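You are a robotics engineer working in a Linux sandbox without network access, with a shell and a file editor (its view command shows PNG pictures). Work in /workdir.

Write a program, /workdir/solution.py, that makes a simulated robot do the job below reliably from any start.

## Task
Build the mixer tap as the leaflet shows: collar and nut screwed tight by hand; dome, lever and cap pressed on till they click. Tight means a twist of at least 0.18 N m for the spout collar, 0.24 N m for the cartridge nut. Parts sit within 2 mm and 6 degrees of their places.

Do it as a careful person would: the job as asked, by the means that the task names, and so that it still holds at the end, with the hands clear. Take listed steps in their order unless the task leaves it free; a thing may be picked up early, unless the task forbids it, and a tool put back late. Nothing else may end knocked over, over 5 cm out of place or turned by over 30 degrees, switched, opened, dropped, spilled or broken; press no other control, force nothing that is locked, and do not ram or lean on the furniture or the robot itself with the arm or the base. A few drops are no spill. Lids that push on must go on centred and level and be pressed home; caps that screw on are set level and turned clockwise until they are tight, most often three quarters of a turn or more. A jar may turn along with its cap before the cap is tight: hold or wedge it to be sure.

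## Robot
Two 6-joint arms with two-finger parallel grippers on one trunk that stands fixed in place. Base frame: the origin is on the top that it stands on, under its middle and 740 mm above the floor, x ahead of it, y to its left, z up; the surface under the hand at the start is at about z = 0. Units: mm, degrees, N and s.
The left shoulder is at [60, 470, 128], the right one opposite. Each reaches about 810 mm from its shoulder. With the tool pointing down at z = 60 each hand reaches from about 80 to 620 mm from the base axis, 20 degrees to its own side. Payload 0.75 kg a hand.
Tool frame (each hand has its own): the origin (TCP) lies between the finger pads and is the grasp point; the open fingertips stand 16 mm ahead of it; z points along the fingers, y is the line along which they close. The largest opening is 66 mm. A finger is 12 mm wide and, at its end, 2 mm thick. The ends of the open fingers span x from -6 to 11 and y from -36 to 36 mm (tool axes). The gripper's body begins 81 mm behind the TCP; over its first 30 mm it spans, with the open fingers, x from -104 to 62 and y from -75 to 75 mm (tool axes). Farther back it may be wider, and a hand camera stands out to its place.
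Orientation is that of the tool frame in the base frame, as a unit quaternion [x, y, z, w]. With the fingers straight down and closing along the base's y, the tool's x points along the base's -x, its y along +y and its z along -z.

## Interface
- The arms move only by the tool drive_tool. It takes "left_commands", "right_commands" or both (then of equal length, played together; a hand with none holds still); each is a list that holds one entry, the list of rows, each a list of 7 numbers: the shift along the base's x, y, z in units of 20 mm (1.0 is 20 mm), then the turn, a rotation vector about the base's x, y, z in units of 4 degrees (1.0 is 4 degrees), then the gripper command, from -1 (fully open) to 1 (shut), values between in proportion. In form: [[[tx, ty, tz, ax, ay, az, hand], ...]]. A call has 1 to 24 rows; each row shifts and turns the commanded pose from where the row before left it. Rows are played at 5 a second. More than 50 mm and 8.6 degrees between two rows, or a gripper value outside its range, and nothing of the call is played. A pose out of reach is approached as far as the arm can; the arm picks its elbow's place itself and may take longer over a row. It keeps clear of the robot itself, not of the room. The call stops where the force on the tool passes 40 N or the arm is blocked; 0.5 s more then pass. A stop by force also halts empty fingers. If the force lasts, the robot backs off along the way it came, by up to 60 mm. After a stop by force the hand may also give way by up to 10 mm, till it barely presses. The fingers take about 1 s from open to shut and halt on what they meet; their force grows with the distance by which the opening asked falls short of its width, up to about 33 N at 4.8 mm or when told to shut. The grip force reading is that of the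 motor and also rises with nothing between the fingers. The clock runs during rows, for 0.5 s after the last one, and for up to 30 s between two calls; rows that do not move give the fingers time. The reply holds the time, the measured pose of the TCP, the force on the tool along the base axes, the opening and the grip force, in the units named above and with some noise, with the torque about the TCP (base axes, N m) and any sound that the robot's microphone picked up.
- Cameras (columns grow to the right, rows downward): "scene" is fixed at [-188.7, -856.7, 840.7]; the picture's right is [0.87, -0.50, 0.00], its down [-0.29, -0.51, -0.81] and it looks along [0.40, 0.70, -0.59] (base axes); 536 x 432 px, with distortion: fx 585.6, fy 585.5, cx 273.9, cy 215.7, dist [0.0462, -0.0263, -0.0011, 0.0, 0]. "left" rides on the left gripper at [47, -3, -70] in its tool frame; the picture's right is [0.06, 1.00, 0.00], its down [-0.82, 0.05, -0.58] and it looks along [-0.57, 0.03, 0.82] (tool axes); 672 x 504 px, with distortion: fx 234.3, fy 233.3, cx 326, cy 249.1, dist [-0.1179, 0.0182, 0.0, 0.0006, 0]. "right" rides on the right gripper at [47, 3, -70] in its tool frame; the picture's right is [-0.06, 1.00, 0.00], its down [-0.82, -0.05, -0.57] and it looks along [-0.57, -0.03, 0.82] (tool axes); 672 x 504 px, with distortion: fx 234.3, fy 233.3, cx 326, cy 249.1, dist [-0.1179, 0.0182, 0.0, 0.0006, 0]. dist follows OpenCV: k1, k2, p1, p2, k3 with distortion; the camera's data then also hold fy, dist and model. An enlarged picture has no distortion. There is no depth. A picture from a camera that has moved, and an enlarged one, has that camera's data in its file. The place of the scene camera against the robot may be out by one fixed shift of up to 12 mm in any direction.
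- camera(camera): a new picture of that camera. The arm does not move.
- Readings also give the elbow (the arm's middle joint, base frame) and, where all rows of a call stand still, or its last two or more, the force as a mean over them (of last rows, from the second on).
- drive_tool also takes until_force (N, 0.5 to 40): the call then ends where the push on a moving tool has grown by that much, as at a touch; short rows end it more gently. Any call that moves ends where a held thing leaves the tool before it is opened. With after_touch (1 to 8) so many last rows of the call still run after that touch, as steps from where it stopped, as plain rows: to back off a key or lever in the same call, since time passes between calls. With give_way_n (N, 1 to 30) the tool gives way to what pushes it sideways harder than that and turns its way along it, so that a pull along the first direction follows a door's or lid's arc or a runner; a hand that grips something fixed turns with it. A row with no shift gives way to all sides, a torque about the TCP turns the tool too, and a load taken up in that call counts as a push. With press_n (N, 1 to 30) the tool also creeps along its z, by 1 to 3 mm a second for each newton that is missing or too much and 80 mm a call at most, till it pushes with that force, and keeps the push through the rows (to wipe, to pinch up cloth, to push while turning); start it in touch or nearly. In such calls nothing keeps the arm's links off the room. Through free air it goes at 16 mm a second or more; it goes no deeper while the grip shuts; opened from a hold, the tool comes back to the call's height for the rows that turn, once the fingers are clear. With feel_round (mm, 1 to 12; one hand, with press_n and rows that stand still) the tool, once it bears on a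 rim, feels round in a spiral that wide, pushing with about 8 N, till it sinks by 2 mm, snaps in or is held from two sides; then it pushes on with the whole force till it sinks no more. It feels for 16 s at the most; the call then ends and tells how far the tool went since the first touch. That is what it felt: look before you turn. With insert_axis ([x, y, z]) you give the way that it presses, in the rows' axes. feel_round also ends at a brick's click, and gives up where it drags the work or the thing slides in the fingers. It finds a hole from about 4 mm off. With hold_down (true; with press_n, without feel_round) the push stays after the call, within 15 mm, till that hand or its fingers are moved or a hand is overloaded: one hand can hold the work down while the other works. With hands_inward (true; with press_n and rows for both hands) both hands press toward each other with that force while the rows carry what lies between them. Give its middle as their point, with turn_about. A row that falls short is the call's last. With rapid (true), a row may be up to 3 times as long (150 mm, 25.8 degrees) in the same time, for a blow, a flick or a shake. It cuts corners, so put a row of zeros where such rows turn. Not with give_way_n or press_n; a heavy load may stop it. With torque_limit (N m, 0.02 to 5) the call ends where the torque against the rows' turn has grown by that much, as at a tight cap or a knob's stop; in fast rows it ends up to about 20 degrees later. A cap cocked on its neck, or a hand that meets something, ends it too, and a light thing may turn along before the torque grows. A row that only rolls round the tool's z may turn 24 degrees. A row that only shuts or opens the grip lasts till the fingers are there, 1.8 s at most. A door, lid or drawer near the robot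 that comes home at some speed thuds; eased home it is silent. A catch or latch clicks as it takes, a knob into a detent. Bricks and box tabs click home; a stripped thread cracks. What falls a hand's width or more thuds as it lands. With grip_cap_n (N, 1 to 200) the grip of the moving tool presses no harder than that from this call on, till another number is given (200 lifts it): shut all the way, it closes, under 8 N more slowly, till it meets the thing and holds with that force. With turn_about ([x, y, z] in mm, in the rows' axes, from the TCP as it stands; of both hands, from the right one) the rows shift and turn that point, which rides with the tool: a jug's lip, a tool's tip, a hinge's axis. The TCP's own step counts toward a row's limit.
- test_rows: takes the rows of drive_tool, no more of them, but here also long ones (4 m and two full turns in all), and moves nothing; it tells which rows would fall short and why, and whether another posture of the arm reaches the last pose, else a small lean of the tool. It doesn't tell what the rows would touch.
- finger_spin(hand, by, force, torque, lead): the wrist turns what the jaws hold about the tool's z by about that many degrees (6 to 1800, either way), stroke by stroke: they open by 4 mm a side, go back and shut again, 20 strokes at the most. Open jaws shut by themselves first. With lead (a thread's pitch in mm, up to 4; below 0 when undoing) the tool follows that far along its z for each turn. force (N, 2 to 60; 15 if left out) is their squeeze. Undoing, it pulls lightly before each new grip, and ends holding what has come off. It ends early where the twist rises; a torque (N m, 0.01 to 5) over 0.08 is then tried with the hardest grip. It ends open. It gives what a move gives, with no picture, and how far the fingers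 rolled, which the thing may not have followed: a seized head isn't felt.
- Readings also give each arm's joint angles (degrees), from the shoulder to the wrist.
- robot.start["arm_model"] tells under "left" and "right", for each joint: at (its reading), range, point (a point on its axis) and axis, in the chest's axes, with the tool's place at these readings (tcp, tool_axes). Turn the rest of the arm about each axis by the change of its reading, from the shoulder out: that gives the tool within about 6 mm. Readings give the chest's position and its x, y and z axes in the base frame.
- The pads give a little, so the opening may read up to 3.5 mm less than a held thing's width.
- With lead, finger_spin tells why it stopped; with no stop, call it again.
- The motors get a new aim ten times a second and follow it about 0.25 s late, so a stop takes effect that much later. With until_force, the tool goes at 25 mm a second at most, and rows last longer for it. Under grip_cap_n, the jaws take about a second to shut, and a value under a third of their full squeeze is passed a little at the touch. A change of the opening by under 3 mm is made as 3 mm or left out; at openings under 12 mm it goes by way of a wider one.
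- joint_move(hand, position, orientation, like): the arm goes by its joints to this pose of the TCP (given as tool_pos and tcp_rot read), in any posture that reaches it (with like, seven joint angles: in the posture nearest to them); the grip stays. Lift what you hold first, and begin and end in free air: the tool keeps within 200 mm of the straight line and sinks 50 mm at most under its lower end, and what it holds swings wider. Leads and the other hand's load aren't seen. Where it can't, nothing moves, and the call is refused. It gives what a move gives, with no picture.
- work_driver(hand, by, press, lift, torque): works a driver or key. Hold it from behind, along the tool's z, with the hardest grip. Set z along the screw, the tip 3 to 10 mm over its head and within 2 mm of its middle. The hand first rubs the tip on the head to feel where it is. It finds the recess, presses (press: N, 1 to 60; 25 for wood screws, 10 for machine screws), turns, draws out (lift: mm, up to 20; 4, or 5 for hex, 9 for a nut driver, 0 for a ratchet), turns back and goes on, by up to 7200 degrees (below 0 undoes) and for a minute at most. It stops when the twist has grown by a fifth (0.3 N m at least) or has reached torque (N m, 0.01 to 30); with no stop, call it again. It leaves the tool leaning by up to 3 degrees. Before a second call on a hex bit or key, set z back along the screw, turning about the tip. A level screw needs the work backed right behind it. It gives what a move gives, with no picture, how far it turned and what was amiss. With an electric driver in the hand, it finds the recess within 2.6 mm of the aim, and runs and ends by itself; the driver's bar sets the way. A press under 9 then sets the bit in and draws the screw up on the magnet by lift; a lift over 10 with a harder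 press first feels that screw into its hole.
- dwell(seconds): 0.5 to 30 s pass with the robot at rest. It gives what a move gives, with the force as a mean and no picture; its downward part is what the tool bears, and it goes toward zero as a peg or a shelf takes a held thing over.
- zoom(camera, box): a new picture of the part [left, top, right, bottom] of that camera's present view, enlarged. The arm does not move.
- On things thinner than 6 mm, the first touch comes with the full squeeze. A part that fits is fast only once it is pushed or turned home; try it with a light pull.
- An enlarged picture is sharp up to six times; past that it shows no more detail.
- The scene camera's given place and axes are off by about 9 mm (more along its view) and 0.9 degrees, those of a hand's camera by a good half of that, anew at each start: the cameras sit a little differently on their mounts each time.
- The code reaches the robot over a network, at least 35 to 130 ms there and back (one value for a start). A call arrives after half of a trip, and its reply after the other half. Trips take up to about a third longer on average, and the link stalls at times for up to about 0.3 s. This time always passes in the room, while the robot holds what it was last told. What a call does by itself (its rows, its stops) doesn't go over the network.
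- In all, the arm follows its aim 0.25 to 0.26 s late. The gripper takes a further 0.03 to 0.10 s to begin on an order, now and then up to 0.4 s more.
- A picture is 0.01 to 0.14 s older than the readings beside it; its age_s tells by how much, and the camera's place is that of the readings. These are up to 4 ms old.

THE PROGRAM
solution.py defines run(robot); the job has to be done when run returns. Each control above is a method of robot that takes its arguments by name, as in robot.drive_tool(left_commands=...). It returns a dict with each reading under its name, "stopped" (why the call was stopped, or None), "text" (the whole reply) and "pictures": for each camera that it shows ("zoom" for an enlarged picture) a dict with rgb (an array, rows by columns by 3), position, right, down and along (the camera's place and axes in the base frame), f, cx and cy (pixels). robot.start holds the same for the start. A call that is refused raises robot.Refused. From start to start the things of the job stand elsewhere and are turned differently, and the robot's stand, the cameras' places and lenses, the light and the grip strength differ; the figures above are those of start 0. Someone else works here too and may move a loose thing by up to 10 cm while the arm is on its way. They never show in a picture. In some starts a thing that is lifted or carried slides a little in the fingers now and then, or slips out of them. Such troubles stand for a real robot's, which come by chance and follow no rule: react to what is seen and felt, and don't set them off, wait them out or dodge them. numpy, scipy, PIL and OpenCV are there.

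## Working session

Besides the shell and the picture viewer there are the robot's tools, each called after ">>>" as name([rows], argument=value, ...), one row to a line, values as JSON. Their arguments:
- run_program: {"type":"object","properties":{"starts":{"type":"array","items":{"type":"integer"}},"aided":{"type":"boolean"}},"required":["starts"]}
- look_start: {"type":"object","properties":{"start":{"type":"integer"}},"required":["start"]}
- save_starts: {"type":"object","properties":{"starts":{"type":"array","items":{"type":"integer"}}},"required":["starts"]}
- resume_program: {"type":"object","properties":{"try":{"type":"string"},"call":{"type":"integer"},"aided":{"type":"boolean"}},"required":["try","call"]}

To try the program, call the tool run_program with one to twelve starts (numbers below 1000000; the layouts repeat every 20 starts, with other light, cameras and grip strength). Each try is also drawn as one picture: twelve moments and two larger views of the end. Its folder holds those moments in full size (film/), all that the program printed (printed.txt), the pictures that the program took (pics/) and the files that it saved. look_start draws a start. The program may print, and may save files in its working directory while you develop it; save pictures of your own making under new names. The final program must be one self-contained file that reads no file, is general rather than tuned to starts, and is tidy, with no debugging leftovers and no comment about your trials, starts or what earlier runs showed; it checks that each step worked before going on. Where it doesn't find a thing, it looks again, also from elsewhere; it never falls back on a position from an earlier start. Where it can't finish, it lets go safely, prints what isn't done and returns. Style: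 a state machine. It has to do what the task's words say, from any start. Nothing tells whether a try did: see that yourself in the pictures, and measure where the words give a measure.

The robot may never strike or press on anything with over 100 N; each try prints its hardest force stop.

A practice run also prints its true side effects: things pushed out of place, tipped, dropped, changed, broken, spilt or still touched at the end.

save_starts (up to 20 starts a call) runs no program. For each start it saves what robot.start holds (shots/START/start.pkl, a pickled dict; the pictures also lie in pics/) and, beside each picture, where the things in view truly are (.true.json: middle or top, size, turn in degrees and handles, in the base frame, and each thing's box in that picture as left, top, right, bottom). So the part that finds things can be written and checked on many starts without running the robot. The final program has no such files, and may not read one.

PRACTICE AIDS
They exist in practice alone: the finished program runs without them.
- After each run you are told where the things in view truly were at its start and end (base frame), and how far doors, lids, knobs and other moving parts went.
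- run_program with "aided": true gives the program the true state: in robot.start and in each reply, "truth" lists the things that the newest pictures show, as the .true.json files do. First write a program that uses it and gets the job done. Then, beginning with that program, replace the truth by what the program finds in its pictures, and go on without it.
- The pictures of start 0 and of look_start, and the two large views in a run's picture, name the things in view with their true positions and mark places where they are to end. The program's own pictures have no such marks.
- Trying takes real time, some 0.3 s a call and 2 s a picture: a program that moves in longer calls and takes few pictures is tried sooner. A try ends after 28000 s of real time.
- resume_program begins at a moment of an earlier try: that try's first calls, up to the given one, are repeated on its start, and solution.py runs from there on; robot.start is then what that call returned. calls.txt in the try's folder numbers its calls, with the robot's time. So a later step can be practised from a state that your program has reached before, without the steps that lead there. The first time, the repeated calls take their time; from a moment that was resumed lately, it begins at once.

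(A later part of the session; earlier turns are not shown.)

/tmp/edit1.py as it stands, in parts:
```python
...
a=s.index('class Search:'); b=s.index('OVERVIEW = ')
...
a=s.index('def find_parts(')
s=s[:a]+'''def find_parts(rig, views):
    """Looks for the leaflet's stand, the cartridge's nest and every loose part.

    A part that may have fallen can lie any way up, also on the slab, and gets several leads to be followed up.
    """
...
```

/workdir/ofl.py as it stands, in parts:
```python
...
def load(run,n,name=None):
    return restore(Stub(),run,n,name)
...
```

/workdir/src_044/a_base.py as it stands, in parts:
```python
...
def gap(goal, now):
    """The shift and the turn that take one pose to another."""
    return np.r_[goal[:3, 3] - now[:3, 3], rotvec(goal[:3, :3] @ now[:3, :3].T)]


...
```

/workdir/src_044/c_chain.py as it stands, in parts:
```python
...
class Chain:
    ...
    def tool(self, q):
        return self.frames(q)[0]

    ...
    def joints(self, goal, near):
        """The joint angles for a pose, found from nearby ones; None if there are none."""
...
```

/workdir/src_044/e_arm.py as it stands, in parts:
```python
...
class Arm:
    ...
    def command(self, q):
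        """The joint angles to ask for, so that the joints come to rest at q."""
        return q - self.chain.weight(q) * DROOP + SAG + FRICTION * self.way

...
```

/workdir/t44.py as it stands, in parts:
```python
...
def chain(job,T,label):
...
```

```bash
cd /workdir && for r in runs/043_* runs/045_*; do echo "$r $(grep 'regrip' $r/log.txt | awk -F'bias' '{print $2}' | cut -d']' -f1 | awk 'NR==6||NR==14||NR==28||NR==40' | tr '\n' ']')  $(grep 'regrip' $r/log.txt | tail -1 | awk -F'bias' '{print $2}')"; done
```

```text
runs/043_start340  [ 0.69  1.39 -0.82] [ 1.93  2.   -0.91]   [ 4.33  2.26 -1.83] home [2.55 0.48]
runs/043_start341  [ 1.64 -0.19 -2.8 ] [ 2.29  0.15 -4.42]   [ 2.62 -1.23 -4.5 ] home [ 1.29 -2.23]
runs/043_start342  [ 0.16  0.89 -1.06] [0.78 1.51 1.78]   [0.56 2.22 2.27] home [ 0.37 -0.95]
runs/043_start343  [ 1.1  -2.29 -1.  ] [ 2.95 -3.02  0.11]   [ 4.5 -1.9  0.3] home [ 1.47 -1.5 ]
runs/043_start344  [-0.29  0.65 -1.06] [-1.1  -0.48 -0.16]   [-1.71 -1.71 -0.04] home [-0.23 -0.88]
runs/043_start345  [-0.    1.11  0.27] [ 1.25  0.9  -1.04] [ 0.25 -1.06 -0.59]   [ 0.27 -0.97 -0.77] home [ 2.03 -0.08]
runs/043_start346   
runs/043_start347  [-0.51 -1.56  0.51] [-0.39 -4.5   1.78] [-1.82 -4.5   0.44] [-1.31 -4.5   0.71]   [-1.47 -4.5   1.03] home [-2.59 -6.96]
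runs/043_start348  [-0.06 -0.59  0.4 ] [-0.75 -1.46  1.46]   [-0.07 -0.86  4.5 ] home [ 0.57 -0.7 ]
runs/043_start349  [ 0.35  0.72 -0.99] [ 1.53  1.81 -0.01]   [-0.02  0.43 -0.4 ] home [-0.29 -1.09]
runs/043_start351  [-0.98 -0.51 -0.53] [ 0.7  -0.26  0.68]   [ 1.44 -1.48  1.5 ] home [-1.7 -2.7]
runs/043_start357  [0.21 0.55 0.8 ] [-0.48  1.08  3.12]   [ 0.96 -0.32  3.86] home [ 0.92 -1.06]
runs/045_start1007  [-0.61 -0.72  0.23] [-1.21 -4.5   1.7 ]   [-2.73 -4.5   1.25] home [-0.45 -2.07]
runs/045_start352  [ 0.29 -0.78 -1.81] [ 1.7  -0.37 -1.8 ]   [ 0.7   0.92 -0.65] home [ 1.45 -0.72]
runs/045_start353  [ 0.03 -0.43  0.05] [-0.58 -2.01 -0.87] [-2.34 -1.46  1.14]   [-2.34 -1.46  1.14] home [-0.09 -0.14]
runs/045_start354  [-0.01  0.64 -1.  ] [ 1.62  1.08 -1.69]   [ 1.57 -0.19 -1.76] home [ 2.31 -0.67]
runs/045_start355  [ 1.94 -0.92 -0.26] [ 3.06 -2.37 -1.61] [ 4.5  -0.7  -2.98]   [ 4.5  -0.7  -2.98] home [2.19 1.07]
runs/045_start356  [-0.79  2.5   0.11] [-2.09  4.5   0.72] [-3.71  4.5   1.32]   [-3.8   4.5   2.55] home [1.25 0.6 ]
runs/045_start358  [-0.64  0.22 -0.83] [-2.25 -0.44 -2.07]   [-4.38 -0.94 -2.42] home [-0.57 -3.48]
runs/045_start359  [ 0.35 -0.39 -1.21] [ 1.13 -1.56 -2.55]   [ 2.55 -2.38 -4.28] home [2.55 0.95]
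runs/045_start367  [ 1.   -2.16  0.47] [ 0.92 -4.5  -0.11] [-0.39 -4.5  -1.22] [-1.68 -4.5  -1.08]   [-2.54 -4.5  -1.75] home [-2.34 -2.32]
runs/045_start377  [-0.48 -0.82  0.24] [-0.46 -3.67 -0.43]   [ 0.37 -1.83  2.06] home [ 2.93 -0.54]
```

```bash
cd /workdir && for r in 043_start347 045_start367 045_start356 045_start355 045_start358; do echo == $r; grep -h "STATE press\|thumb" runs/$r/log.txt | cut -c1-90 | awk '/STATE/{if(l)print l; print $2,$3,$4; n=0; l=""; next} {if(n==0)print; else l=$0; n++} END{print l}'; done
```

```text
== 043_start347
press dome right
   thumb 10 [  2.39   5.03 183.03] F [-3.1 -6.6 13.9] 29.0
   thumb 16 [  1.98   4.71 182.38] F [-1.6 -3.8 21.1] 29.1
press lever right
   thumb 10 [  0.87   0.83 211.74] F [ 1.5 -2.9 16.5] 12.1
   thumb 22 [  0.72   0.91 210.45] F [ 3.  -2.9 29.6] 12.1
press cap right
   thumb 10 [  1.35   4.97 219.63] F [-2.2 -4.  14.7] 3.0
   thumb 22 [  1.01   4.28 218.53] F [-2.9 -5.8 25.6] 3.1
== 045_start367
press dome right
   thumb 10 [  1.01   3.84 183.4 ] F [-0.4 -2.  13.8] 28.6
   thumb 16 [  0.83   3.34 182.71] F [-3.1 -6.5 17.3] 28.6
press lever right
   thumb 10 [  1.68   4.71 210.64] F [-1.7 -3.3 12.2] 11.8
   thumb 27 [  1.47   4.49 209.36] F [-1.  -2.8 26.5] 11.8
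press cap right
   thumb 10 [  3.11   4.6  219.43] F [-1.9 -5.5 11.2] 5.0
   thumb 27 [  3.08   4.7  218.68] F [-2.3 -6.6 27.8] 5.0
== 045_start356
press dome right
   thumb 10 [  0.06  -1.68 183.77] F [ 0.9  4.1 14.9] 29.2
press lever right
   thumb 10 [  0.53   0.27 210.86] F [-0.9 -1.4 12. ] 12.2
   thumb 27 [  0.7    0.21 209.66] F [ 1.1  2.6 28.1] 11.8
press cap right
   thumb 10 [ -0.19  -0.49 220.25] F [-0.4 -0.1 14.9] 4.8
   thumb 16 [ -0.22  -0.74 219.03] F [-3.4 -3.8 17.2] 4.8
== 045_start355
press dome right
   thumb 10 [ -4.12   1.29 182.67] F [ 3.2  2.6 14.6] 28.4
   thumb 37 [ -4.15   0.66 182.54] F [ 4.   2.8 37.2] 28.4
press dome right
   thumb 10 [  0.17   0.2  183.64] F [ 1.8  1.2 16.1] 28.8
   thumb 22 [  0.48  -0.31 182.74] F [ 0.   1.2 25.2] 28.8
press lever right
   thumb 10 [  0.01   0.3  210.74] F [ 2.3  2.4 15.9] 12.4
   thumb 22 [ -0.12   0.27 209.51] F [ 2.3  3.4 25.8] 12.4
press cap right
   thumb 10 [ -0.26   0.59 219.15] F [-0.3  0.  13.1] 4.8

== 045_start358
press dome right
   thumb 10 [  0.27   1.34 183.98] F [ 0.  -0.4 13.2] 28.8
   thumb 22 [  0.14   0.96 182.66] F [-2.6 -1.8 25.4] 28.8
press lever right
   thumb 10 [  0.26   1.14 210.52] F [-3.  -3.6 11.7] 12.0
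   thumb 32 [ -0.05   1.1  209.31] F [-2.5 -2.4 33.7] 11.8
press cap right
   thumb 10 [  1.06   0.35 219.94] F [-0.7 -2.8 12.6] 5.0
   thumb 27 [  0.87  -0.01 218.41] F [-2.6 -3.  30.7] 5.0
```

```bash
cd /workdir && sed -n '/STATE bring lever/,/STATE inspect lever/p' runs/043_start347/log.txt | cut -c1-150 | grep -v "miss \[" | head -120
```

```text
STATE bring lever right call 619 t 1094.1 real 1691
   setting 0.7 0
   tap moved [-0.55 -1.34] 0.05 tilt [0.15 0.04] dz 0.08
   refit lever 0.6 256 [ 0.15  0.21  0.01  0.21 -0.37  0.29]
   part [ -1.48   8.72 207.34] tilt 0.3 yaw 0.9 truth d [-1.1  1.1  1.3] tilt 1 yaw 0.0 open 37.1
STATE insert lever right call 624 t 1105.6 real 1706
   hover [ -1.08  -0.6  202.9 ] [3.6 6.3 0.3]
        sink [ -1.37  -1.14 200.13] 1.4 [2.8 5.8 0.8]
        sink [ -0.14  -0.87 199.35] 3.6 [3.7 5.5 1.2]
        sink [  0.15  -0.93 198.94] 6.2 [4.3 7.5 2.8]
        sink [  0.25  -0.71 198.59] 8.9 [2.7 6.2 3.6]
        sink [  0.8   -0.19 197.97] 11.3 [4.5 7.3 5.1]
        sink [  0.71  -0.15 197.98] 14.3 [4.6 8.1 6.5]
        sink [  0.73  -0.16 197.86] 17.2 [4.5 7.4 7.9]
        sink [  0.61  -0.09 197.89] 20.2 [4.9 7.5 8.8]
        wiggle [ -0.85  -0.61 194.38] [3.9 5.6 4.1]
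   refit lever 0.6 251 [ 1.58  0.26  0.42  2.96 -6.   -0.67]
   part [  0.74  -0.35 194.8 ] tilt 8.8 yaw -0.7 truth d [-0.9  0.9  1.1] tilt 8 yaw -1.0 open 37.0
SETBACK lever insert it has caught at the rim 
STATE recover lever right call 638 t 1123.0 real 1746
   refit lever 0.59 252 [ 0.03  0.03  0.14 -0.04  0.46 -0.29]
   part [ -0.13   9.45 210.54] tilt 8.2 yaw -0.7 truth d [-4.1 -1.4  0.9] tilt 7 yaw -3.0 open 37.0
STATE bring lever right call 641 t 1126.6 real 1756
   setting inf 0
STATE lay_down lever right call 641 t 1126.6 real 1756
   place [ 120. -120.   12.] [-0.  0.  1.] [ 0.87  0.5  -0.  ]
   refit lever 0.61 257 [ 0.02 -0.15 -0.05 -0.11 -0.58 -0.55]
   part [ 120.51 -111.06   32.03] tilt 0.8 yaw 29.6 truth d [-7.5 -5.8  1.9] tilt 1 yaw 28.0 open 37.0
        sink [ 119.39 -114.01   25.01] 0 [5.  4.  5.1]
STATE examine lever right call 649 t 1152.9 real 1792
STATE locate lever right call 649 t 1152.9 real 1792
    runners lever [(0.82, [77.0, -140.0, 21.0], 25), (0.55, [85.0, -139.0, 13.0], 50), (0.47, [78.0, -134.0, 10.0], 162)]
    sides [ 113. -118.   30.] 19 [(0.55, 448), (0.54, 454), (0.59, 307)]
    sides [ 113. -118.   31.] 21 [(0.55, 449), (0.54, 455), (0.6, 310)]
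    sides [ 114. -119.   32.] 25 [(0.55, 448), (0.54, 455), (0.6, 303)]
    sides [ 114. -118.   29.] 159 [(0.38, 320), (0.47, 340), (0.54, 230)]
    sides [ 113. -119.   31.] 16 [(0.55, 449), (0.54, 455), (0.59, 301)]
    sides [ 114. -118.   34.] 132 [(0.41, 300), (0.27, 339), (0.38, 246)]
    sides [ 117. -119.   34.] 135 [(0.34, 341), (0.26, 356), (0.3, 299)]
    sides [ 114. -117.   32.] 48 [(0.27, 452), (0.34, 467), (0.43, 387)]
    sides [ 114. -118.   29.] 159 [(0.38, 320), (0.48, 340), (0.54, 237)]
   located 0.55 [ -2.12  -1.85   7.62  10.13 -18.02   1.05] [(np.float64(0.82), array([ 113., -119.,   32.])), (np.float64(0.55), array([ 116., -121.,
   part [ 117.37 -115.78   18.63] tilt 21.2 yaw 31.6 truth d [-7.5 -3.4  0.2] tilt 22 yaw 28.0 open 66.0
STATE grasp lever right call 659 t 1171.3 real 1826
   plan right yaw 73 lean 38 pad [ 0. -0. 14.]
   refit lever 0.63 345 [ 0.51  0.56  0.08  0.73 -0.91 -0.92]
   at part [-0.12 -0.03  0.13 -1.08  1.14 -0.54] [0.7 0.9 2.4]
   refit lever 0.6 271 [ 0.29 -0.77 -0.09  5.22  1.9   3.5 ]
   part [ 120.02 -110.06   45.05] tilt 23.3 yaw 31.8 truth d [-7.2 -7.3  2.1] tilt 22 yaw 34.0 open 38.0
STATE bring lever right call 678 t 1214.6 real 1866
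   setting inf 0
STATE lay_down lever right call 678 t 1214.6 real 1866
   place [ 120. -160.   12.] [-0.  0.  1.] [ 1. -0. -0.]
   refit lever 0.6 259 [ 0.07 -0.1  -0.44 -0.6  -0.61  2.25]
   part [ 119.74 -152.61   30.  ] tilt 1.0 yaw 2.4 truth d [-7.7 -5.1  1. ] tilt 1 yaw 0.0 open 37.5
        sink [ 120.05 -153.23   24.9 ] 0 [3.  2.9 6. ]
STATE examine lever right call 685 t 1235.1 real 1897
STATE locate lever right call 685 t 1235.1 real 1897
    runners lever [(0.73, [71.0, -153.0, 21.0], 25), (0.48, [75.0, -149.0, 10.0], 162), (0.39, [71.0, -159.0, 46.0], 125)]
    sides [ 112. -153.   29.] 15 [(0.54, 400), (0.57, 459), (0.56, 375)]
    sides [ 113. -153.   31.] 21 [(0.55, 402), (0.57, 459), (0.58, 389)]
    sides [ 114. -153.   29.] 159 [(0.35, 282), (0.51, 352), (0.48, 287)]
    sides [ 113. -155.   34.] 128 [(0.32, 286), (0.3, 304), (0.38, 272)]
    sides [ 113. -153.   30.] 20 [(0.55, 402), (0.57, 459), (0.58, 389)]
    sides [ 117. -155.   33.] 135 [(0.4, 320), (0.23, 372), (0.32, 305)]
    sides [ 110. -154.   29.] 8 [(0.54, 395), (0.46, 457), (0.57, 376)]
    sides [ 114. -153.   33.] 56 [(0.27, 427), (0.36, 470), (0.4, 446)]
    sides [ 114. -153.   29.] 159 [(0.35, 282), (0.52, 352), (0.48, 296)]
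   located 0.55 [ -2.69  -0.55   7.3   -1.31 -20.12   1.05] [(np.float64(0.73), array([ 112., -154.,   32.])), (np.float64(0.48), array([ 112., -154.,
   part [ 117.44 -153.67   18.2 ] tilt 20.4 yaw 1.3 truth d [-7.1 -3.8  0. ] tilt 22 yaw -2.0 open 66.0
STATE grasp lever right call 695 t 1253.2 real 1928
   plan right yaw 27 lean 44 pad [ 0. -0. 14.]
   refit lever 0.63 345 [ 0.89  0.68  0.38  1.51 -2.2  -1.8 ]
   at part [ 0.76  0.86  1.44 -1.26  0.96 -0.46] [ 0.2 -0.3  0.7]
   refit lever 0.63 261 [ 1.53  0.04 -0.37  0.73  0.07  1.41]
   part [ 121.75 -147.51   46.96] tilt 22.4 yaw 0.0 truth d [-9.2 -4.4  0.8] tilt 21 yaw -2.0 open 37.1
STATE bring lever right call 715 t 1296.0 real 1964
   setting 1.0 0
   tap moved [-3.04 -3.42] -1.7 tilt [0.14 0.03] dz 0.17
   refit lever 0.61 261 [-0.23  0.16  0.18 -0.15  0.31  0.2 ]
   part [ -2.35   4.64 214.88] tilt 0.3 yaw -1.4 truth d [-1.2  0.1  1.3] tilt 1 yaw -2.0 open 37.1
STATE insert lever right call 720 t 1305.9 real 1978
   hover [  0.05  -1.07 203.62] [3.8 5.3 1.8]
        sink [ -0.5   -1.31 199.25] 0.2 [4.1 6.9 1.4]
        sink [ -0.23  -1.24 198.98] 2.9 [5.6 6.2 1.4]
        sink [  0.1  -1.  198.5] 5.4 [4.3 6.1 2.6]
        sink [  0.2   -0.85 198.32] 8.3 [4.3 5.7 4.1]
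        sink [  0.11  -0.84 198.27] 11.2 [4.5 6.  4.6]
        sink [  0.53  -0.5  197.79] 13.7 [4.1 6.1 6.1]
        sink [  0.    -0.31 195.51] 14.5 [3.3 6.  2.9]
        sink [  0.16  -0.67 190.84] 12.8 [4.1 7.2 3.8]
   refit lever 0.61 255 [ 0.61  0.27  0.79  2.04 -3.72 -1.59]
   part [  0.76  -0.4  191.63] tilt 5.7 yaw -1.9 truth d [-0.7  1.   1.2] tilt 5 yaw -2.0 open 36.9
        sink [ -0.42  -1.14 204.34] 2.8 [1.7 2.6 7.7]
        sink [ -0.38  -1.03 204.24] 6.1 [-0.5  1.1  7.3]
        sink [ -0.01  -0.81 202.25] 7.5 [ 0.1 -1.   6.6]
        sink [  0.05  -0.51 199.13] 7.4 [ 0.3 -0.4  9.4]
        sink [  0.05  -0.51 198.76] 10.0 [ 0.4  1.6 11.3]
        sink [  0.1   -0.44 198.71] 13.0 [-0.2  0.6 12. ]
   down [  1.4    0.54 184.81] 6.7 [-0.2  0.6 12. ]
STATE fasten lever right call 741 t 1331.8 real 2040
STATE press lever right call 741 t 1331.8 real 2040
   thumb 10 [  0.87   0.83 211.74] F [ 1.5 -2.9 16.5] 12.1
   thumb 16 [  0.42   1.29 211.25] F [-1.1  1.9 18.4] 12.1
   # 751 drive_tool heard: snap
   thumb 22 [  0.72   0.91 210.45] F [ 3.  -2.9 29.6] 12.1
STATE inspect lever left call 753 t 1354.7 real 2067
```

```bash
cd /workdir && export OMP_NUM_THREADS=1 OPENBLAS_NUM_THREADS=1 && cat > t75.py <<'E'
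from ofl import *
import sys
for run in sys.argv[1:]:
    cks=pickle.load(open(f'runs/{run}/ck.pkl','rb')); print('==',run)
    for (n,name) in cks:
        if name not in ('grasp','bring','insert'): continue
        job,_=load(run,n,name); a=job.arm
        g=gap(a.aim,a.chain.tool(a.command(a.q)))
        print(n,name,job.part.name,a.hand,g.round(1),'joints',(a.chain.joints(a.aim,a.q)-a.command(a.q)).round(2))
E
python t75.py 043_start347 045_start356 | cut -c1-150
```

```text
== 043_start347
55 grasp lower slide ring left [ 0.  -0.3  0.3 -0.1 -0.   0. ] joints [ 0.01 -0.02 -0.03  0.06  0.02 -0.  ]
65 bring lower slide ring left [-0.3 -0.9  1.4 -0.3 -0.1 -0.2] joints [-0.01 -0.24  0.05  0.35 -0.17 -0.36]
69 insert lower slide ring left [-0.1  2.   1.7  0.1 -0.   0.1] joints [-0.08 -0.37  0.25 -0.06  0.16  0.01]
96 grasp spout left [-0.2  1.3 -1.8  0.1  0.1  0.2] joints [-0.09  0.    0.32 -0.04 -0.18  0.1 ]
107 bring spout left [-0.7 -1.7  7.1 -0.7 -0.3  0.2] joints [ 0.06 -0.62 -0.1   0.46  0.02  0.19]
112 insert spout left [-1.9  0.8  7.9 -0.8 -0.1  0.5] joints [ 0.04 -0.85  0.13  0.16 -0.11  0.6 ]
142 grasp upper slide ring left [-1.4  0.4 -0.6 -0.   0.2 -0. ] joints [-0.04 -0.11  0.21  0.26  0.09 -0.19]
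152 bring upper slide ring left [ 0.4 -0.5  0.9 -0.1 -0.1  0.2] joints [ 0.02 -0.03 -0.15  0.02  0.1   0.17]
156 insert upper slide ring left [-0.1  1.2  2.5  0.1 -0.  -0. ] joints [-0.05 -0.18 -0.21 -0.02  0.44 -0.07]
180 grasp collar left [-1.2 -0.1 -0.8  0.3  0.3 -0.1] joints [ 0.22  0.21 -0.09  0.01  0.31  0.11]
190 bring collar left [-0.9 -1.7  0.2 -0.1  0.1  0.1] joints [ 0.23  0.17 -0.27  0.17  0.1   0.17]
194 insert collar left [-2.  -0.6  2.6 -0.2 -0.1 -0.1] joints [ 0.21 -0.3   0.05 -0.01 -0.    0.09]
292 grasp cartridge right [-1.4 -7.   0.4 -0.1  0.3 -0.4] joints [-0.45 -1.16  1.85  0.16 -0.44 -0.08]
313 bring cartridge right [-2.2 -2.7  2.3  0.1  0.3  0.1] joints [-0.16 -0.96  1.28  0.48 -0.13 -0.39]
318 insert cartridge right [ 1.6 -5.3  1.2 -0.2  0.2 -0.4] joints [-0.62 -0.66  0.72 -0.21  0.11  0.28]
409 grasp nut right [-1.9 -5.5 -0.7 -0.   0.3 -0.2] joints [-0.51 -0.73  1.    0.39 -0.   -0.52]
420 bring nut right [-1.1 -2.8  3.5  0.3 -0.1  0.4] joints [-0.24 -1.01  0.78  0.26 -0.34 -0.67]
424 insert nut right [-1.  -7.5  4.6  0.4 -0.1 -0.4] joints [-0.43 -1.79  1.98  0.2  -0.59 -0.09]
549 grasp dome right [-1.  -9.   0.8 -0.1  0.2 -0.4] joints [-0.81 -1.06  1.49  0.24 -0.21 -0.51]
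567 bring dome right [-2.7 -5.9  3.1  0.1  0.   0.3] joints [-0.47 -1.34  1.77  0.39 -0.37 -0.98]
571 insert dome right [ -0.6 -10.6   2.9  -0.1   0.   -0.3] joints [-0.63 -1.86  2.12  0.24 -0.13 -0.47]
606 grasp lever right [ -0.8 -11.1   0.7   0.    0.2  -0.2] joints [-1.51 -0.86  0.95  0.77  0.18 -1.7 ]
619 bring lever right [-1.1 -6.   4.6  0.2 -0.2  0.2] joints [-0.91 -1.09  0.63  1.71  0.24 -2.4 ]
624 insert lever right [  0.9 -10.1   6.6   0.2  -0.1  -0.5] joints [-0.59 -2.02  2.03  0.04 -0.22 -0.01]
641 bring lever right [ 0.  -9.4  3.7  0.1 -0.1 -0.3] joints [-0.45 -2.04  2.6  -0.08 -0.7   0.01]
659 grasp lever right [-0.6 -9.9  5.3 -0.2 -0.2 -0.4] joints [-0.67 -1.75  1.94 -0.27 -0.22 -0.26]
678 bring lever right [-2.2 -6.5  8.2  0.6 -0.4  0.2] joints [-0.7  -1.75  1.41  2.03  0.19 -2.47]
695 grasp lever right [-1.  -9.8  4.  -0.1  0.1 -0.1] joints [-0.84 -1.43  1.54  0.1   0.04 -0.8 ]
715 bring lever right [-2.1 -5.8  6.   0.6 -0.3  0.2] joints [-0.57 -1.63  1.44  0.08 -0.85 -0.34]
720 insert lever right [-0.8 -7.8 -0.5 -0.1 -0.  -0.1] joints [-0.33 -2.08  3.56 -0.04 -1.39  0.02]
761 grasp cap right [-0.  -9.6  2.  -0.  -0.  -0.2] joints [-1.72 -1.32  0.76  0.71  0.62 -1.95]
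772 bring cap right [ 0.  -6.1  1.9  0.3  0.   0.2] joints [-0.91 -1.24  1.    0.33 -0.59 -1.17]
776 insert cap right [-0.6 -6.8  0.6  0.  -0.  -0.1] joints [-0.4  -1.5   2.24  0.19 -0.77 -0.41]
== 045_start356
55 grasp lower slide ring left [-1.2  0.3 -0.2 -0.1  0.2 -0. ] joints [-0.05 -0.14  0.18  0.25  0.09 -0.2 ]
65 bring lower slide ring left [-0.1  0.4  2.1 -0.1  0.  -0.1] joints [-0.11 -0.23 -0.08  0.05  0.33 -0.08]
69 insert lower slide ring left [-1.2  1.1  2.2 -0.3  0.1  0.2] joints [-0.01 -0.49  0.43  0.16 -0.12  0.2 ]
96 grasp spout left [-0.3  1.3 -1.2  0.1  0.3  0.2] joints [-0.12  0.03  0.12  0.1   0.16  0.01]
108 bring spout left [-0.4 -0.4  8.2 -0.6 -0.2  0.4] joints [-0.05 -0.75 -0.19  0.29  0.28  0.55]
113 insert spout left [-1.   1.4  8.8 -1.   0.1  0.5] joints [-0.16 -0.88  0.09  0.48 -0.08  0.44]
146 grasp upper slide ring left [-1.9  0.3 -0.8  0.3  0.2  0. ] joints [ 0.24 -0.1   0.19 -0.3   0.23  0.4 ]
156 bring upper slide ring left [-0.4  0.2  0.4 -0.3  0.1  0.4] joints [-0.06 -0.12  0.02  0.27  0.05  0.18]
160 insert upper slide ring left [ 0.8  2.2  2.5 -0.  -0.2  0.2] joints [-0.13 -0.4   0.2  -0.15  0.1   0.04]
176 grasp collar left [-0.7  0.9 -1.2  0.4  0.3  0.3] joints [ 0.09  0.13 -0.02 -0.2   0.39  0.47]
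199 grasp collar left [-1.4  0.4 -0.7  0.3  0.4 -0.1] joints [ 0.08  0.07 -0.05  0.17  0.43 -0.1 ]
209 bring collar left [ 0.  -0.7  0.9 -0.1 -0.5 -0. ] joints [ 0.24 -0.24  0.09 -0.16 -0.39  0.17]
213 insert collar left [-0.5  2.3  2.5 -0.2 -0.2  0.1] joints [-0.07 -0.74  0.81 -0.03 -0.38 -0.02]
311 grasp cartridge right [-1.5  3.8  0.8 -0.2  0.2 -0.5] joints [ 0.58  0.27 -0.65 -0.47  0.66  1.28]
321 bring cartridge right [ 1.4  2.4  6.9  0.  -0.3 -0.3] joints [ 0.32 -0.23 -0.97 -0.98  0.55  1.47]
325 insert cartridge right [-0.8  5.   1.7 -0.  -0.  -0.1] joints [ 0.44  1.11 -2.08 -0.22  1.05  0.37]
347 grasp nut right [-1.6  5.5  1.5 -0.1  0.2 -0.2] joints [ 0.63  0.57 -1.31 -0.3   0.98  0.9 ]
358 bring nut right [ 1.4  2.8  7.4  0.5 -0.5 -0.7] joints [ 0.26 -0.28 -0.8  -0.55  0.41  1.25]
362 insert nut right [-2.2  4.4  5.3  0.4 -0.2 -0.4] joints [ 0.63  0.4  -1.5  -0.48  0.65  1.11]
464 grasp dome right [-5.3  9.5  2.2 -0.1  0.4 -0.2] joints [ 1.54  0.17 -0.79 -0.58  1.02  2.08]
475 bring dome right [-2.4  6.4  5.9  0.1 -0.1 -0.3] joints [ 0.99 -0.47 -0.52 -0.88  0.48  2.08]
481 insert dome right [-5.1  8.2  5.9  0.3  0.2 -0.2] joints [ 1.01  0.98 -2.61 -0.19  1.49  1.29]
516 grasp lever right [ 0.4 -1.   0.8 -0.2  0.2 -0.3] joints [-0.07  0.06 -0.3  -0.2   0.49  0.32]
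529 bring lever right [ 1.2  0.7  4.5  0.3 -0.4  0.1] joints [-0.04 -0.36 -0.28  0.3   0.17 -0.29]
534 insert lever right [-1.5 -1.   4.7  0.4 -0.4  0.1] joints [ 0.15 -0.75  0.45 -0.2  -0.28  0.1 ]
577 grasp cap right [ 0.1 -1.  -0.5 -0.2  0.1 -0.1] joints [-0.11  0.04  0.02 -0.1   0.13  0.03]
587 bring cap right [ 0.7  1.2  1.9  0.2 -0.3  0.5] joints [ 0.05 -0.08 -0.27  0.11  0.2  -0.48]
591 insert cap right [ 1.4 -1.  -0.1 -0.1 -0.1 -0.2] joints [-0.14 -0.    0.02 -0.12 -0.    0.04]
```

```bash
cd /workdir && for r in runs/03[7-9]_* runs/04[0-5]_*; do [ -f $r/log.txt ] && awk -v r=$r '/STATE locate/{p=$3" "$4; c=$0; sub(/.*call /,"",c); sub(/ .*/,"",c)} /located/{s=$2; getline; if($0~/ring, collar/) getline; if ($0~/SETBACK/) printf "%s %s %s %s NO\n", r,p,c,s; else {t=$0; sub(/.*truth d/,"",t); sub(/tilt.*/,"",t); if (s<0.5) printf "%s %s %s %s ok %s\n", r,p,c,s,t}}' $r/log.txt; done | sed 's/runs\///' | column -c 200
```

```text
bash: column: command not found
```

```bash
cd /workdir && sed -n '700,900p' runs/045_start1007/log.txt | grep -v "sides" | cut -c1-200 | head -120
```

```text
STATE scan dome right call 764 t 1521.3 real 2230
    runners cap [(0.85, [-32.0, -254.0, 27.0], 0), (0.43, [-26.0, -166.0, 17.0], 0), (0.37, [-205.0, -430.0, 8.0], 13)]
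    runners lever [(0.7, [88.0, -263.0, 33.0], 0), (0.04, [230.0, -61.0, 21.0], 0), (0.04, [-227.0, -478.0, 21.0], 0)]
    runners dome [(0.42, [106.0, 265.0, 27.0], 13), (0.4, [-25.0, -169.0, 27.0], 13), (0.37, [-28.0, -169.0, 38.0], 50)]
STATE choose dome right call 785 t 1561.9 real 2276
STATE examine dome right call 785 t 1561.9 real 2276
STATE locate dome right call 785 t 1561.9 real 2276
    runners dome [(0.26, [-29.0, -410.0, 31.0], 75), (0.25, [-110.0, -410.0, 31.0], 75), (0.22, [-67.0, -395.0, 38.0], 50)]
   located 0.19 [ 2.19  2.24 -1.96  5.81 -6.12  0.02] [(np.float64(0.26), array([ -29., -410.,   31.])), (np.float64(0.25), array([-110., -410.,   31.]))]
SETBACK dome locate it is not here 
STATE recover dome right call 796 t 1598.2 real 2302
STATE examine dome right call 798 t 1604.5 real 2306
STATE locate dome right call 798 t 1604.5 real 2306
    runners dome [(0.21, [-72.0, -390.0, 36.0], 125), (0.21, [-9.0, -404.0, 39.0], 75), (0.2, [-28.0, -386.0, 38.0], 100)]
   located 0.35 [25.26  4.59  4.65 -8.07 -0.3  -0.81] [(np.float64(0.21), array([ -72., -390.,   36.])), (np.float64(0.21), array([  -9., -404.,   39.]))]
SETBACK dome locate it is not here 
STATE recover dome right call 808 t 1623.4 real 2325
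STATE examine dome right call 810 t 1629.7 real 2328
STATE locate dome right call 810 t 1629.7 real 2328
    runners dome [(0.35, [-77.0, -349.0, 38.0], 100), (0.34, [-73.0, -347.0, 36.0], 125), (0.32, [-74.0, -350.0, 38.0], 50)]
   located 0.18 [  4.71   6.35  -7.56 -26.23 146.8   89.66] [(np.float64(0.35), array([ -77., -349.,   38.])), (np.float64(0.34), array([ -73., -347.,   36.]))]
SETBACK dome locate it is not here 
STATE recover dome right call 820 t 1648.9 real 2346
STATE examine dome right call 822 t 1654.9 real 2349
STATE locate dome right call 822 t 1654.9 real 2349
    runners dome [(0.33, [-75.0, -354.0, 40.0], 75), (0.29, [-75.0, -348.0, 37.0], 112), (0.28, [-78.0, -354.0, 38.0], 50)]
   located 0.41 [-0.62 -1.33 -0.87 10.3  13.   -0.77] [(np.float64(0.33), array([ -75., -354.,   40.])), (np.float64(0.29), array([ -75., -348.,   37.]))]
SETBACK dome locate it is not here 
STATE recover dome right call 832 t 1674.0 real 2388
STATE examine dome right call 834 t 1701.3 real 2405
STATE locate dome right call 834 t 1701.3 real 2405
    runners dome [(0.37, [107.0, 265.0, 22.0], 0), (0.3, [101.0, 272.0, 40.0], 63), (0.28, [103.0, 262.0, 37.0], 112)]
   located 0.32 [-2.47 -6.48  2.35 -2.87 -2.03 -0.09] [(np.float64(0.37), array([107., 265.,  22.])), (np.float64(0.3), array([101., 272.,  40.]))]
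SETBACK dome locate it is not here 
STATE recover dome left call 845 t 1720.6 real 2448
STATE examine dome left call 847 t 1749.0 real 2465
STATE locate dome left call 847 t 1749.0 real 2465
    runners dome [(0.38, [86.0, 50.0, 38.0], 100), (0.33, [88.0, 53.0, 40.0], 63), (0.26, [121.0, 2.0, 40.0], 63)]
   located 0.48 [  -4.16    4.19   25.07 -148.59   -6.71   96.28] [(np.float64(0.38), array([86., 50., 38.])), (np.float64(0.33), array([88., 53., 40.]))]
   part [88.84 49.19 37.07] tilt 114.1 yaw 12.5 truth d [-166.7 -398.2    5. ] tilt 90 yaw 90.0 open 65.5
STATE grasp dome left call 856 t 1761.4 real 2497
STATE push dome left call 856 t 1761.4 real 2505
SETBACK dome push no hand can get at it 
STATE recover dome left call 856 t 1761.4 real 2506
STATE examine dome left call 858 t 1793.2 real 2527
STATE locate dome left call 858 t 1793.2 real 2527
    runners dome [(0.27, [86.0, 56.0, 38.0], 63), (0.24, [86.0, 50.0, 38.0], 100), (0.24, [122.0, 5.0, 36.0], 125)]
   located 0.47 [-0.47  0.87  1.49 -0.05 -1.9   0.14] [(np.float64(0.27), array([86., 56., 38.])), (np.float64(0.24), array([86., 50., 38.]))]
   part [88.38 50.06 38.57] tilt 116.0 yaw 11.7 truth d [-166.4 -399.     3.8] tilt 90 yaw 90.0 open 65.5
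STATE grasp dome left call 867 t 1804.8 real 2544
   plan left yaw -24 lean 40 pad [-6.09 -0.54  6.52]
   refit dome 0.56 129 [-1.42 -2.46 -1.83 -0.13  8.83  0.19]
        miss [ -4.96  -7.08 -12.64] side -0.4 [0.3  0.09 1.  ]
        miss [-1.98 -3.51 -5.75] side -0.27 [-0.11 -1.11  1.5 ]
        miss [-2.99 -2.99 -5.8 ] side 0.24 [-0.39  1.86  9.81]
        miss [-4.73 -2.43 -6.04] side 1.15 [ 1.22  2.63 14.21]
   at part [-4.49 -2.64 -6.03  0.64  0.7  -1.14] [ 1.2  2.7 14.2]
SETBACK dome grasp the fingers do not get down beside it 
STATE recover dome left call 875 t 1825.0 real 2571
STATE examine dome left call 877 t 1828.8 real 2578
STATE locate dome left call 877 t 1828.8 real 2578
    runners dome [(0.27, [86.0, 57.0, 40.0], 75), (0.27, [86.0, 54.0, 35.0], 112), (0.23, [86.0, 71.0, 38.0], 87)]
   located 0.47 [ 1.34  2.59  2.97  0.12 -9.43 -0.19] [(np.float64(0.27), array([86., 57., 40.])), (np.float64(0.27), array([86., 54., 35.]))]
   part [88.3  50.19 39.71] tilt 116.6 yaw 11.4 truth d [-166.4 -399.2    2.8] tilt 90 yaw 90.0 open 65.5
STATE grasp dome left call 887 t 1843.0 real 2599
   plan right yaw 24 lean 40 pad [-4.54 -0.41  7.22]
   refit dome 0.3 134 [-0.08 -0.51 -3.29  0.71  8.45 -1.4 ]
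   anew 0.61 128 [-3.74  1.47 -6.09  1.26 19.2   0.43]
SETBACK dome grasp it no longer lies as it did 
STATE recover dome right call 891 t 1863.0 real 2618
STATE examine dome right call 893 t 1866.9 real 2621
STATE locate dome right call 893 t 1866.9 real 2621
    runners dome [(0.27, [86.0, 51.0, 40.0], 63), (0.26, [86.0, 54.0, 38.0], 100), (0.21, [88.0, 49.0, 36.0], 125)]
   located 0.53 [-2.31 -0.64 -6.85  0.09 16.28 -0.43] [(np.float64(0.27), array([86., 51., 40.])), (np.float64(0.26), array([86., 54., 38.]))]
   part [85.99 49.55 32.85] tilt 100.3 yaw 26.5 truth d [-163.1 -398.6    6.9] tilt 90 yaw 90.0 open 65.5
STATE grasp dome left call 903 t 1882.3 real 2642
STATE push dome left call 903 t 1882.3 real 2651
SETBACK dome push no hand can get at it 
STATE recover dome left call 903 t 1882.3 real 2652
STATE examine dome left call 905 t 1901.9 real 2662
STATE locate dome left call 905 t 1901.9 real 2662
    runners dome [(0.32, [86.0, 56.0, 40.0], 63), (0.27, [86.0, 53.0, 35.0], 112), (0.25, [86.0, 61.0, 38.0], 100)]
   located 0.41 [-4.97 -1.39 -8.95 -0.38 14.98  4.88] [(np.float64(0.32), array([86., 56., 40.])), (np.float64(0.27), array([86., 53., 35.]))]
SETBACK dome locate it is not here 
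STATE recover dome left call 914 t 1912.2 real 2693
STATE examine dome left call 916 t 1935.7 real 2706
STATE locate dome left call 916 t 1935.7 real 2706
    runners dome [(-8.85, [-21.0, -87.0, 77.0], 75), (-8.85, [6.0, -2.0, 60.0], 0), (-8.85, [6.0, -17.0, 76.0], 87)]
   located 0.27 [-3.35  3.17  2.22  3.17 -1.65 -0.  ] [(np.float64(-8.85), array([-21., -87.,  77.])), (np.float64(-8.85), array([ 6., -2., 60.]))]
SETBACK dome locate it is not here 
STATE recover dome right call 927 t 1957.2 real 2728
STATE examine dome right call 929 t 1963.5 real 2731
STATE locate dome right call 929 t 1963.5 real 2731
    runners dome [(-8.82, [-4.0, 23.0, 78.0], 75), (-8.82, [-1.0, 9.0, 60.0], 0), (-8.82, [-12.0, 18.0, 74.0], 125)]
   located 0.32 [-3.02 -2.01  0.48 -5.41  5.24 -0.06] [(np.float64(-8.82), array([-4., 23., 78.])), (np.float64(-8.82), array([-1.,  9., 60.]))]
SETBACK dome locate it is not here 
STATE recover dome left call 939 t 1982.4 real 2750
STATE examine dome left call 941 t 1988.2 real 2753
STATE locate dome left call 941 t 1988.2 real 2753
    runners dome [(-8.79, [10.0, -20.0, 74.0], 38), (-8.79, [7.0, -86.0, 77.0], 63), (-8.79, [27.0, -45.0, 60.0], 0)]
   located 0.3 [   3.94   -2.65   11.95 -178.95    0.02   -1.45] [(np.float64(-8.79), array([ 10., -20.,  74.])), (np.float64(-8.79), array([  7., -86.,  77.]))]
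SETBACK dome locate it is not here 
STATE recover dome right call 951 t 2005.7 real 2771
STATE examine dome right call 953 t 2012.1 real 2774
STATE locate dome right call 953 t 2012.1 real 2774
    runners dome [(-8.76, [-0.0, 23.0, 76.0], 50), (-8.77, [7.0, 21.0, 77.0], 63), (-8.79, [4.0, 12.0, 76.0], 87)]
   located 0.25 [ 2.86  1.53  3.16  0.29 -5.67 -0.09] [(np.float64(-8.76), array([-0., 23., 76.])), (np.float64(-8.77), array([ 7., 21., 77.]))]
SETBACK dome locate it is not here 
STATE recover dome left call 963 t 2027.8 real 2790
STATE scan dome left call 965 t 2033.4 real 2793
    runners cap [(0.85, [-32.0, -254.0, 27.0], 0), (0.45, [-26.0, -167.0, 19.0], 0), (0.36, [103.0, -265.0, 27.0], 0)]
    runners lever [(0.64, [87.0, -265.0, 33.0], 0), (0.07, [226.0, -62.0, 21.0], 0), (0.07, [232.0, -44.0, 18.0], 25)]
    runners dome [(0.4, [224.0, 170.0, 26.0], 50), (0.38, [-22.0, -163.0, 22.0], 0), (0.38, [100.0, 275.0, 38.0], 50)]
STATE choose dome left call 986 t 2074.4 real 2840
STATE examine dome left call 986 t 2074.4 real 2840
STATE locate dome left call 986 t 2074.4 real 2840
    runners dome [(0.22, [-124.0, -409.0, 35.0], 75), (0.18, [-130.0, -410.0, 36.0], 125), (0.18, [-64.0, -415.0, 34.0], 63)]
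```

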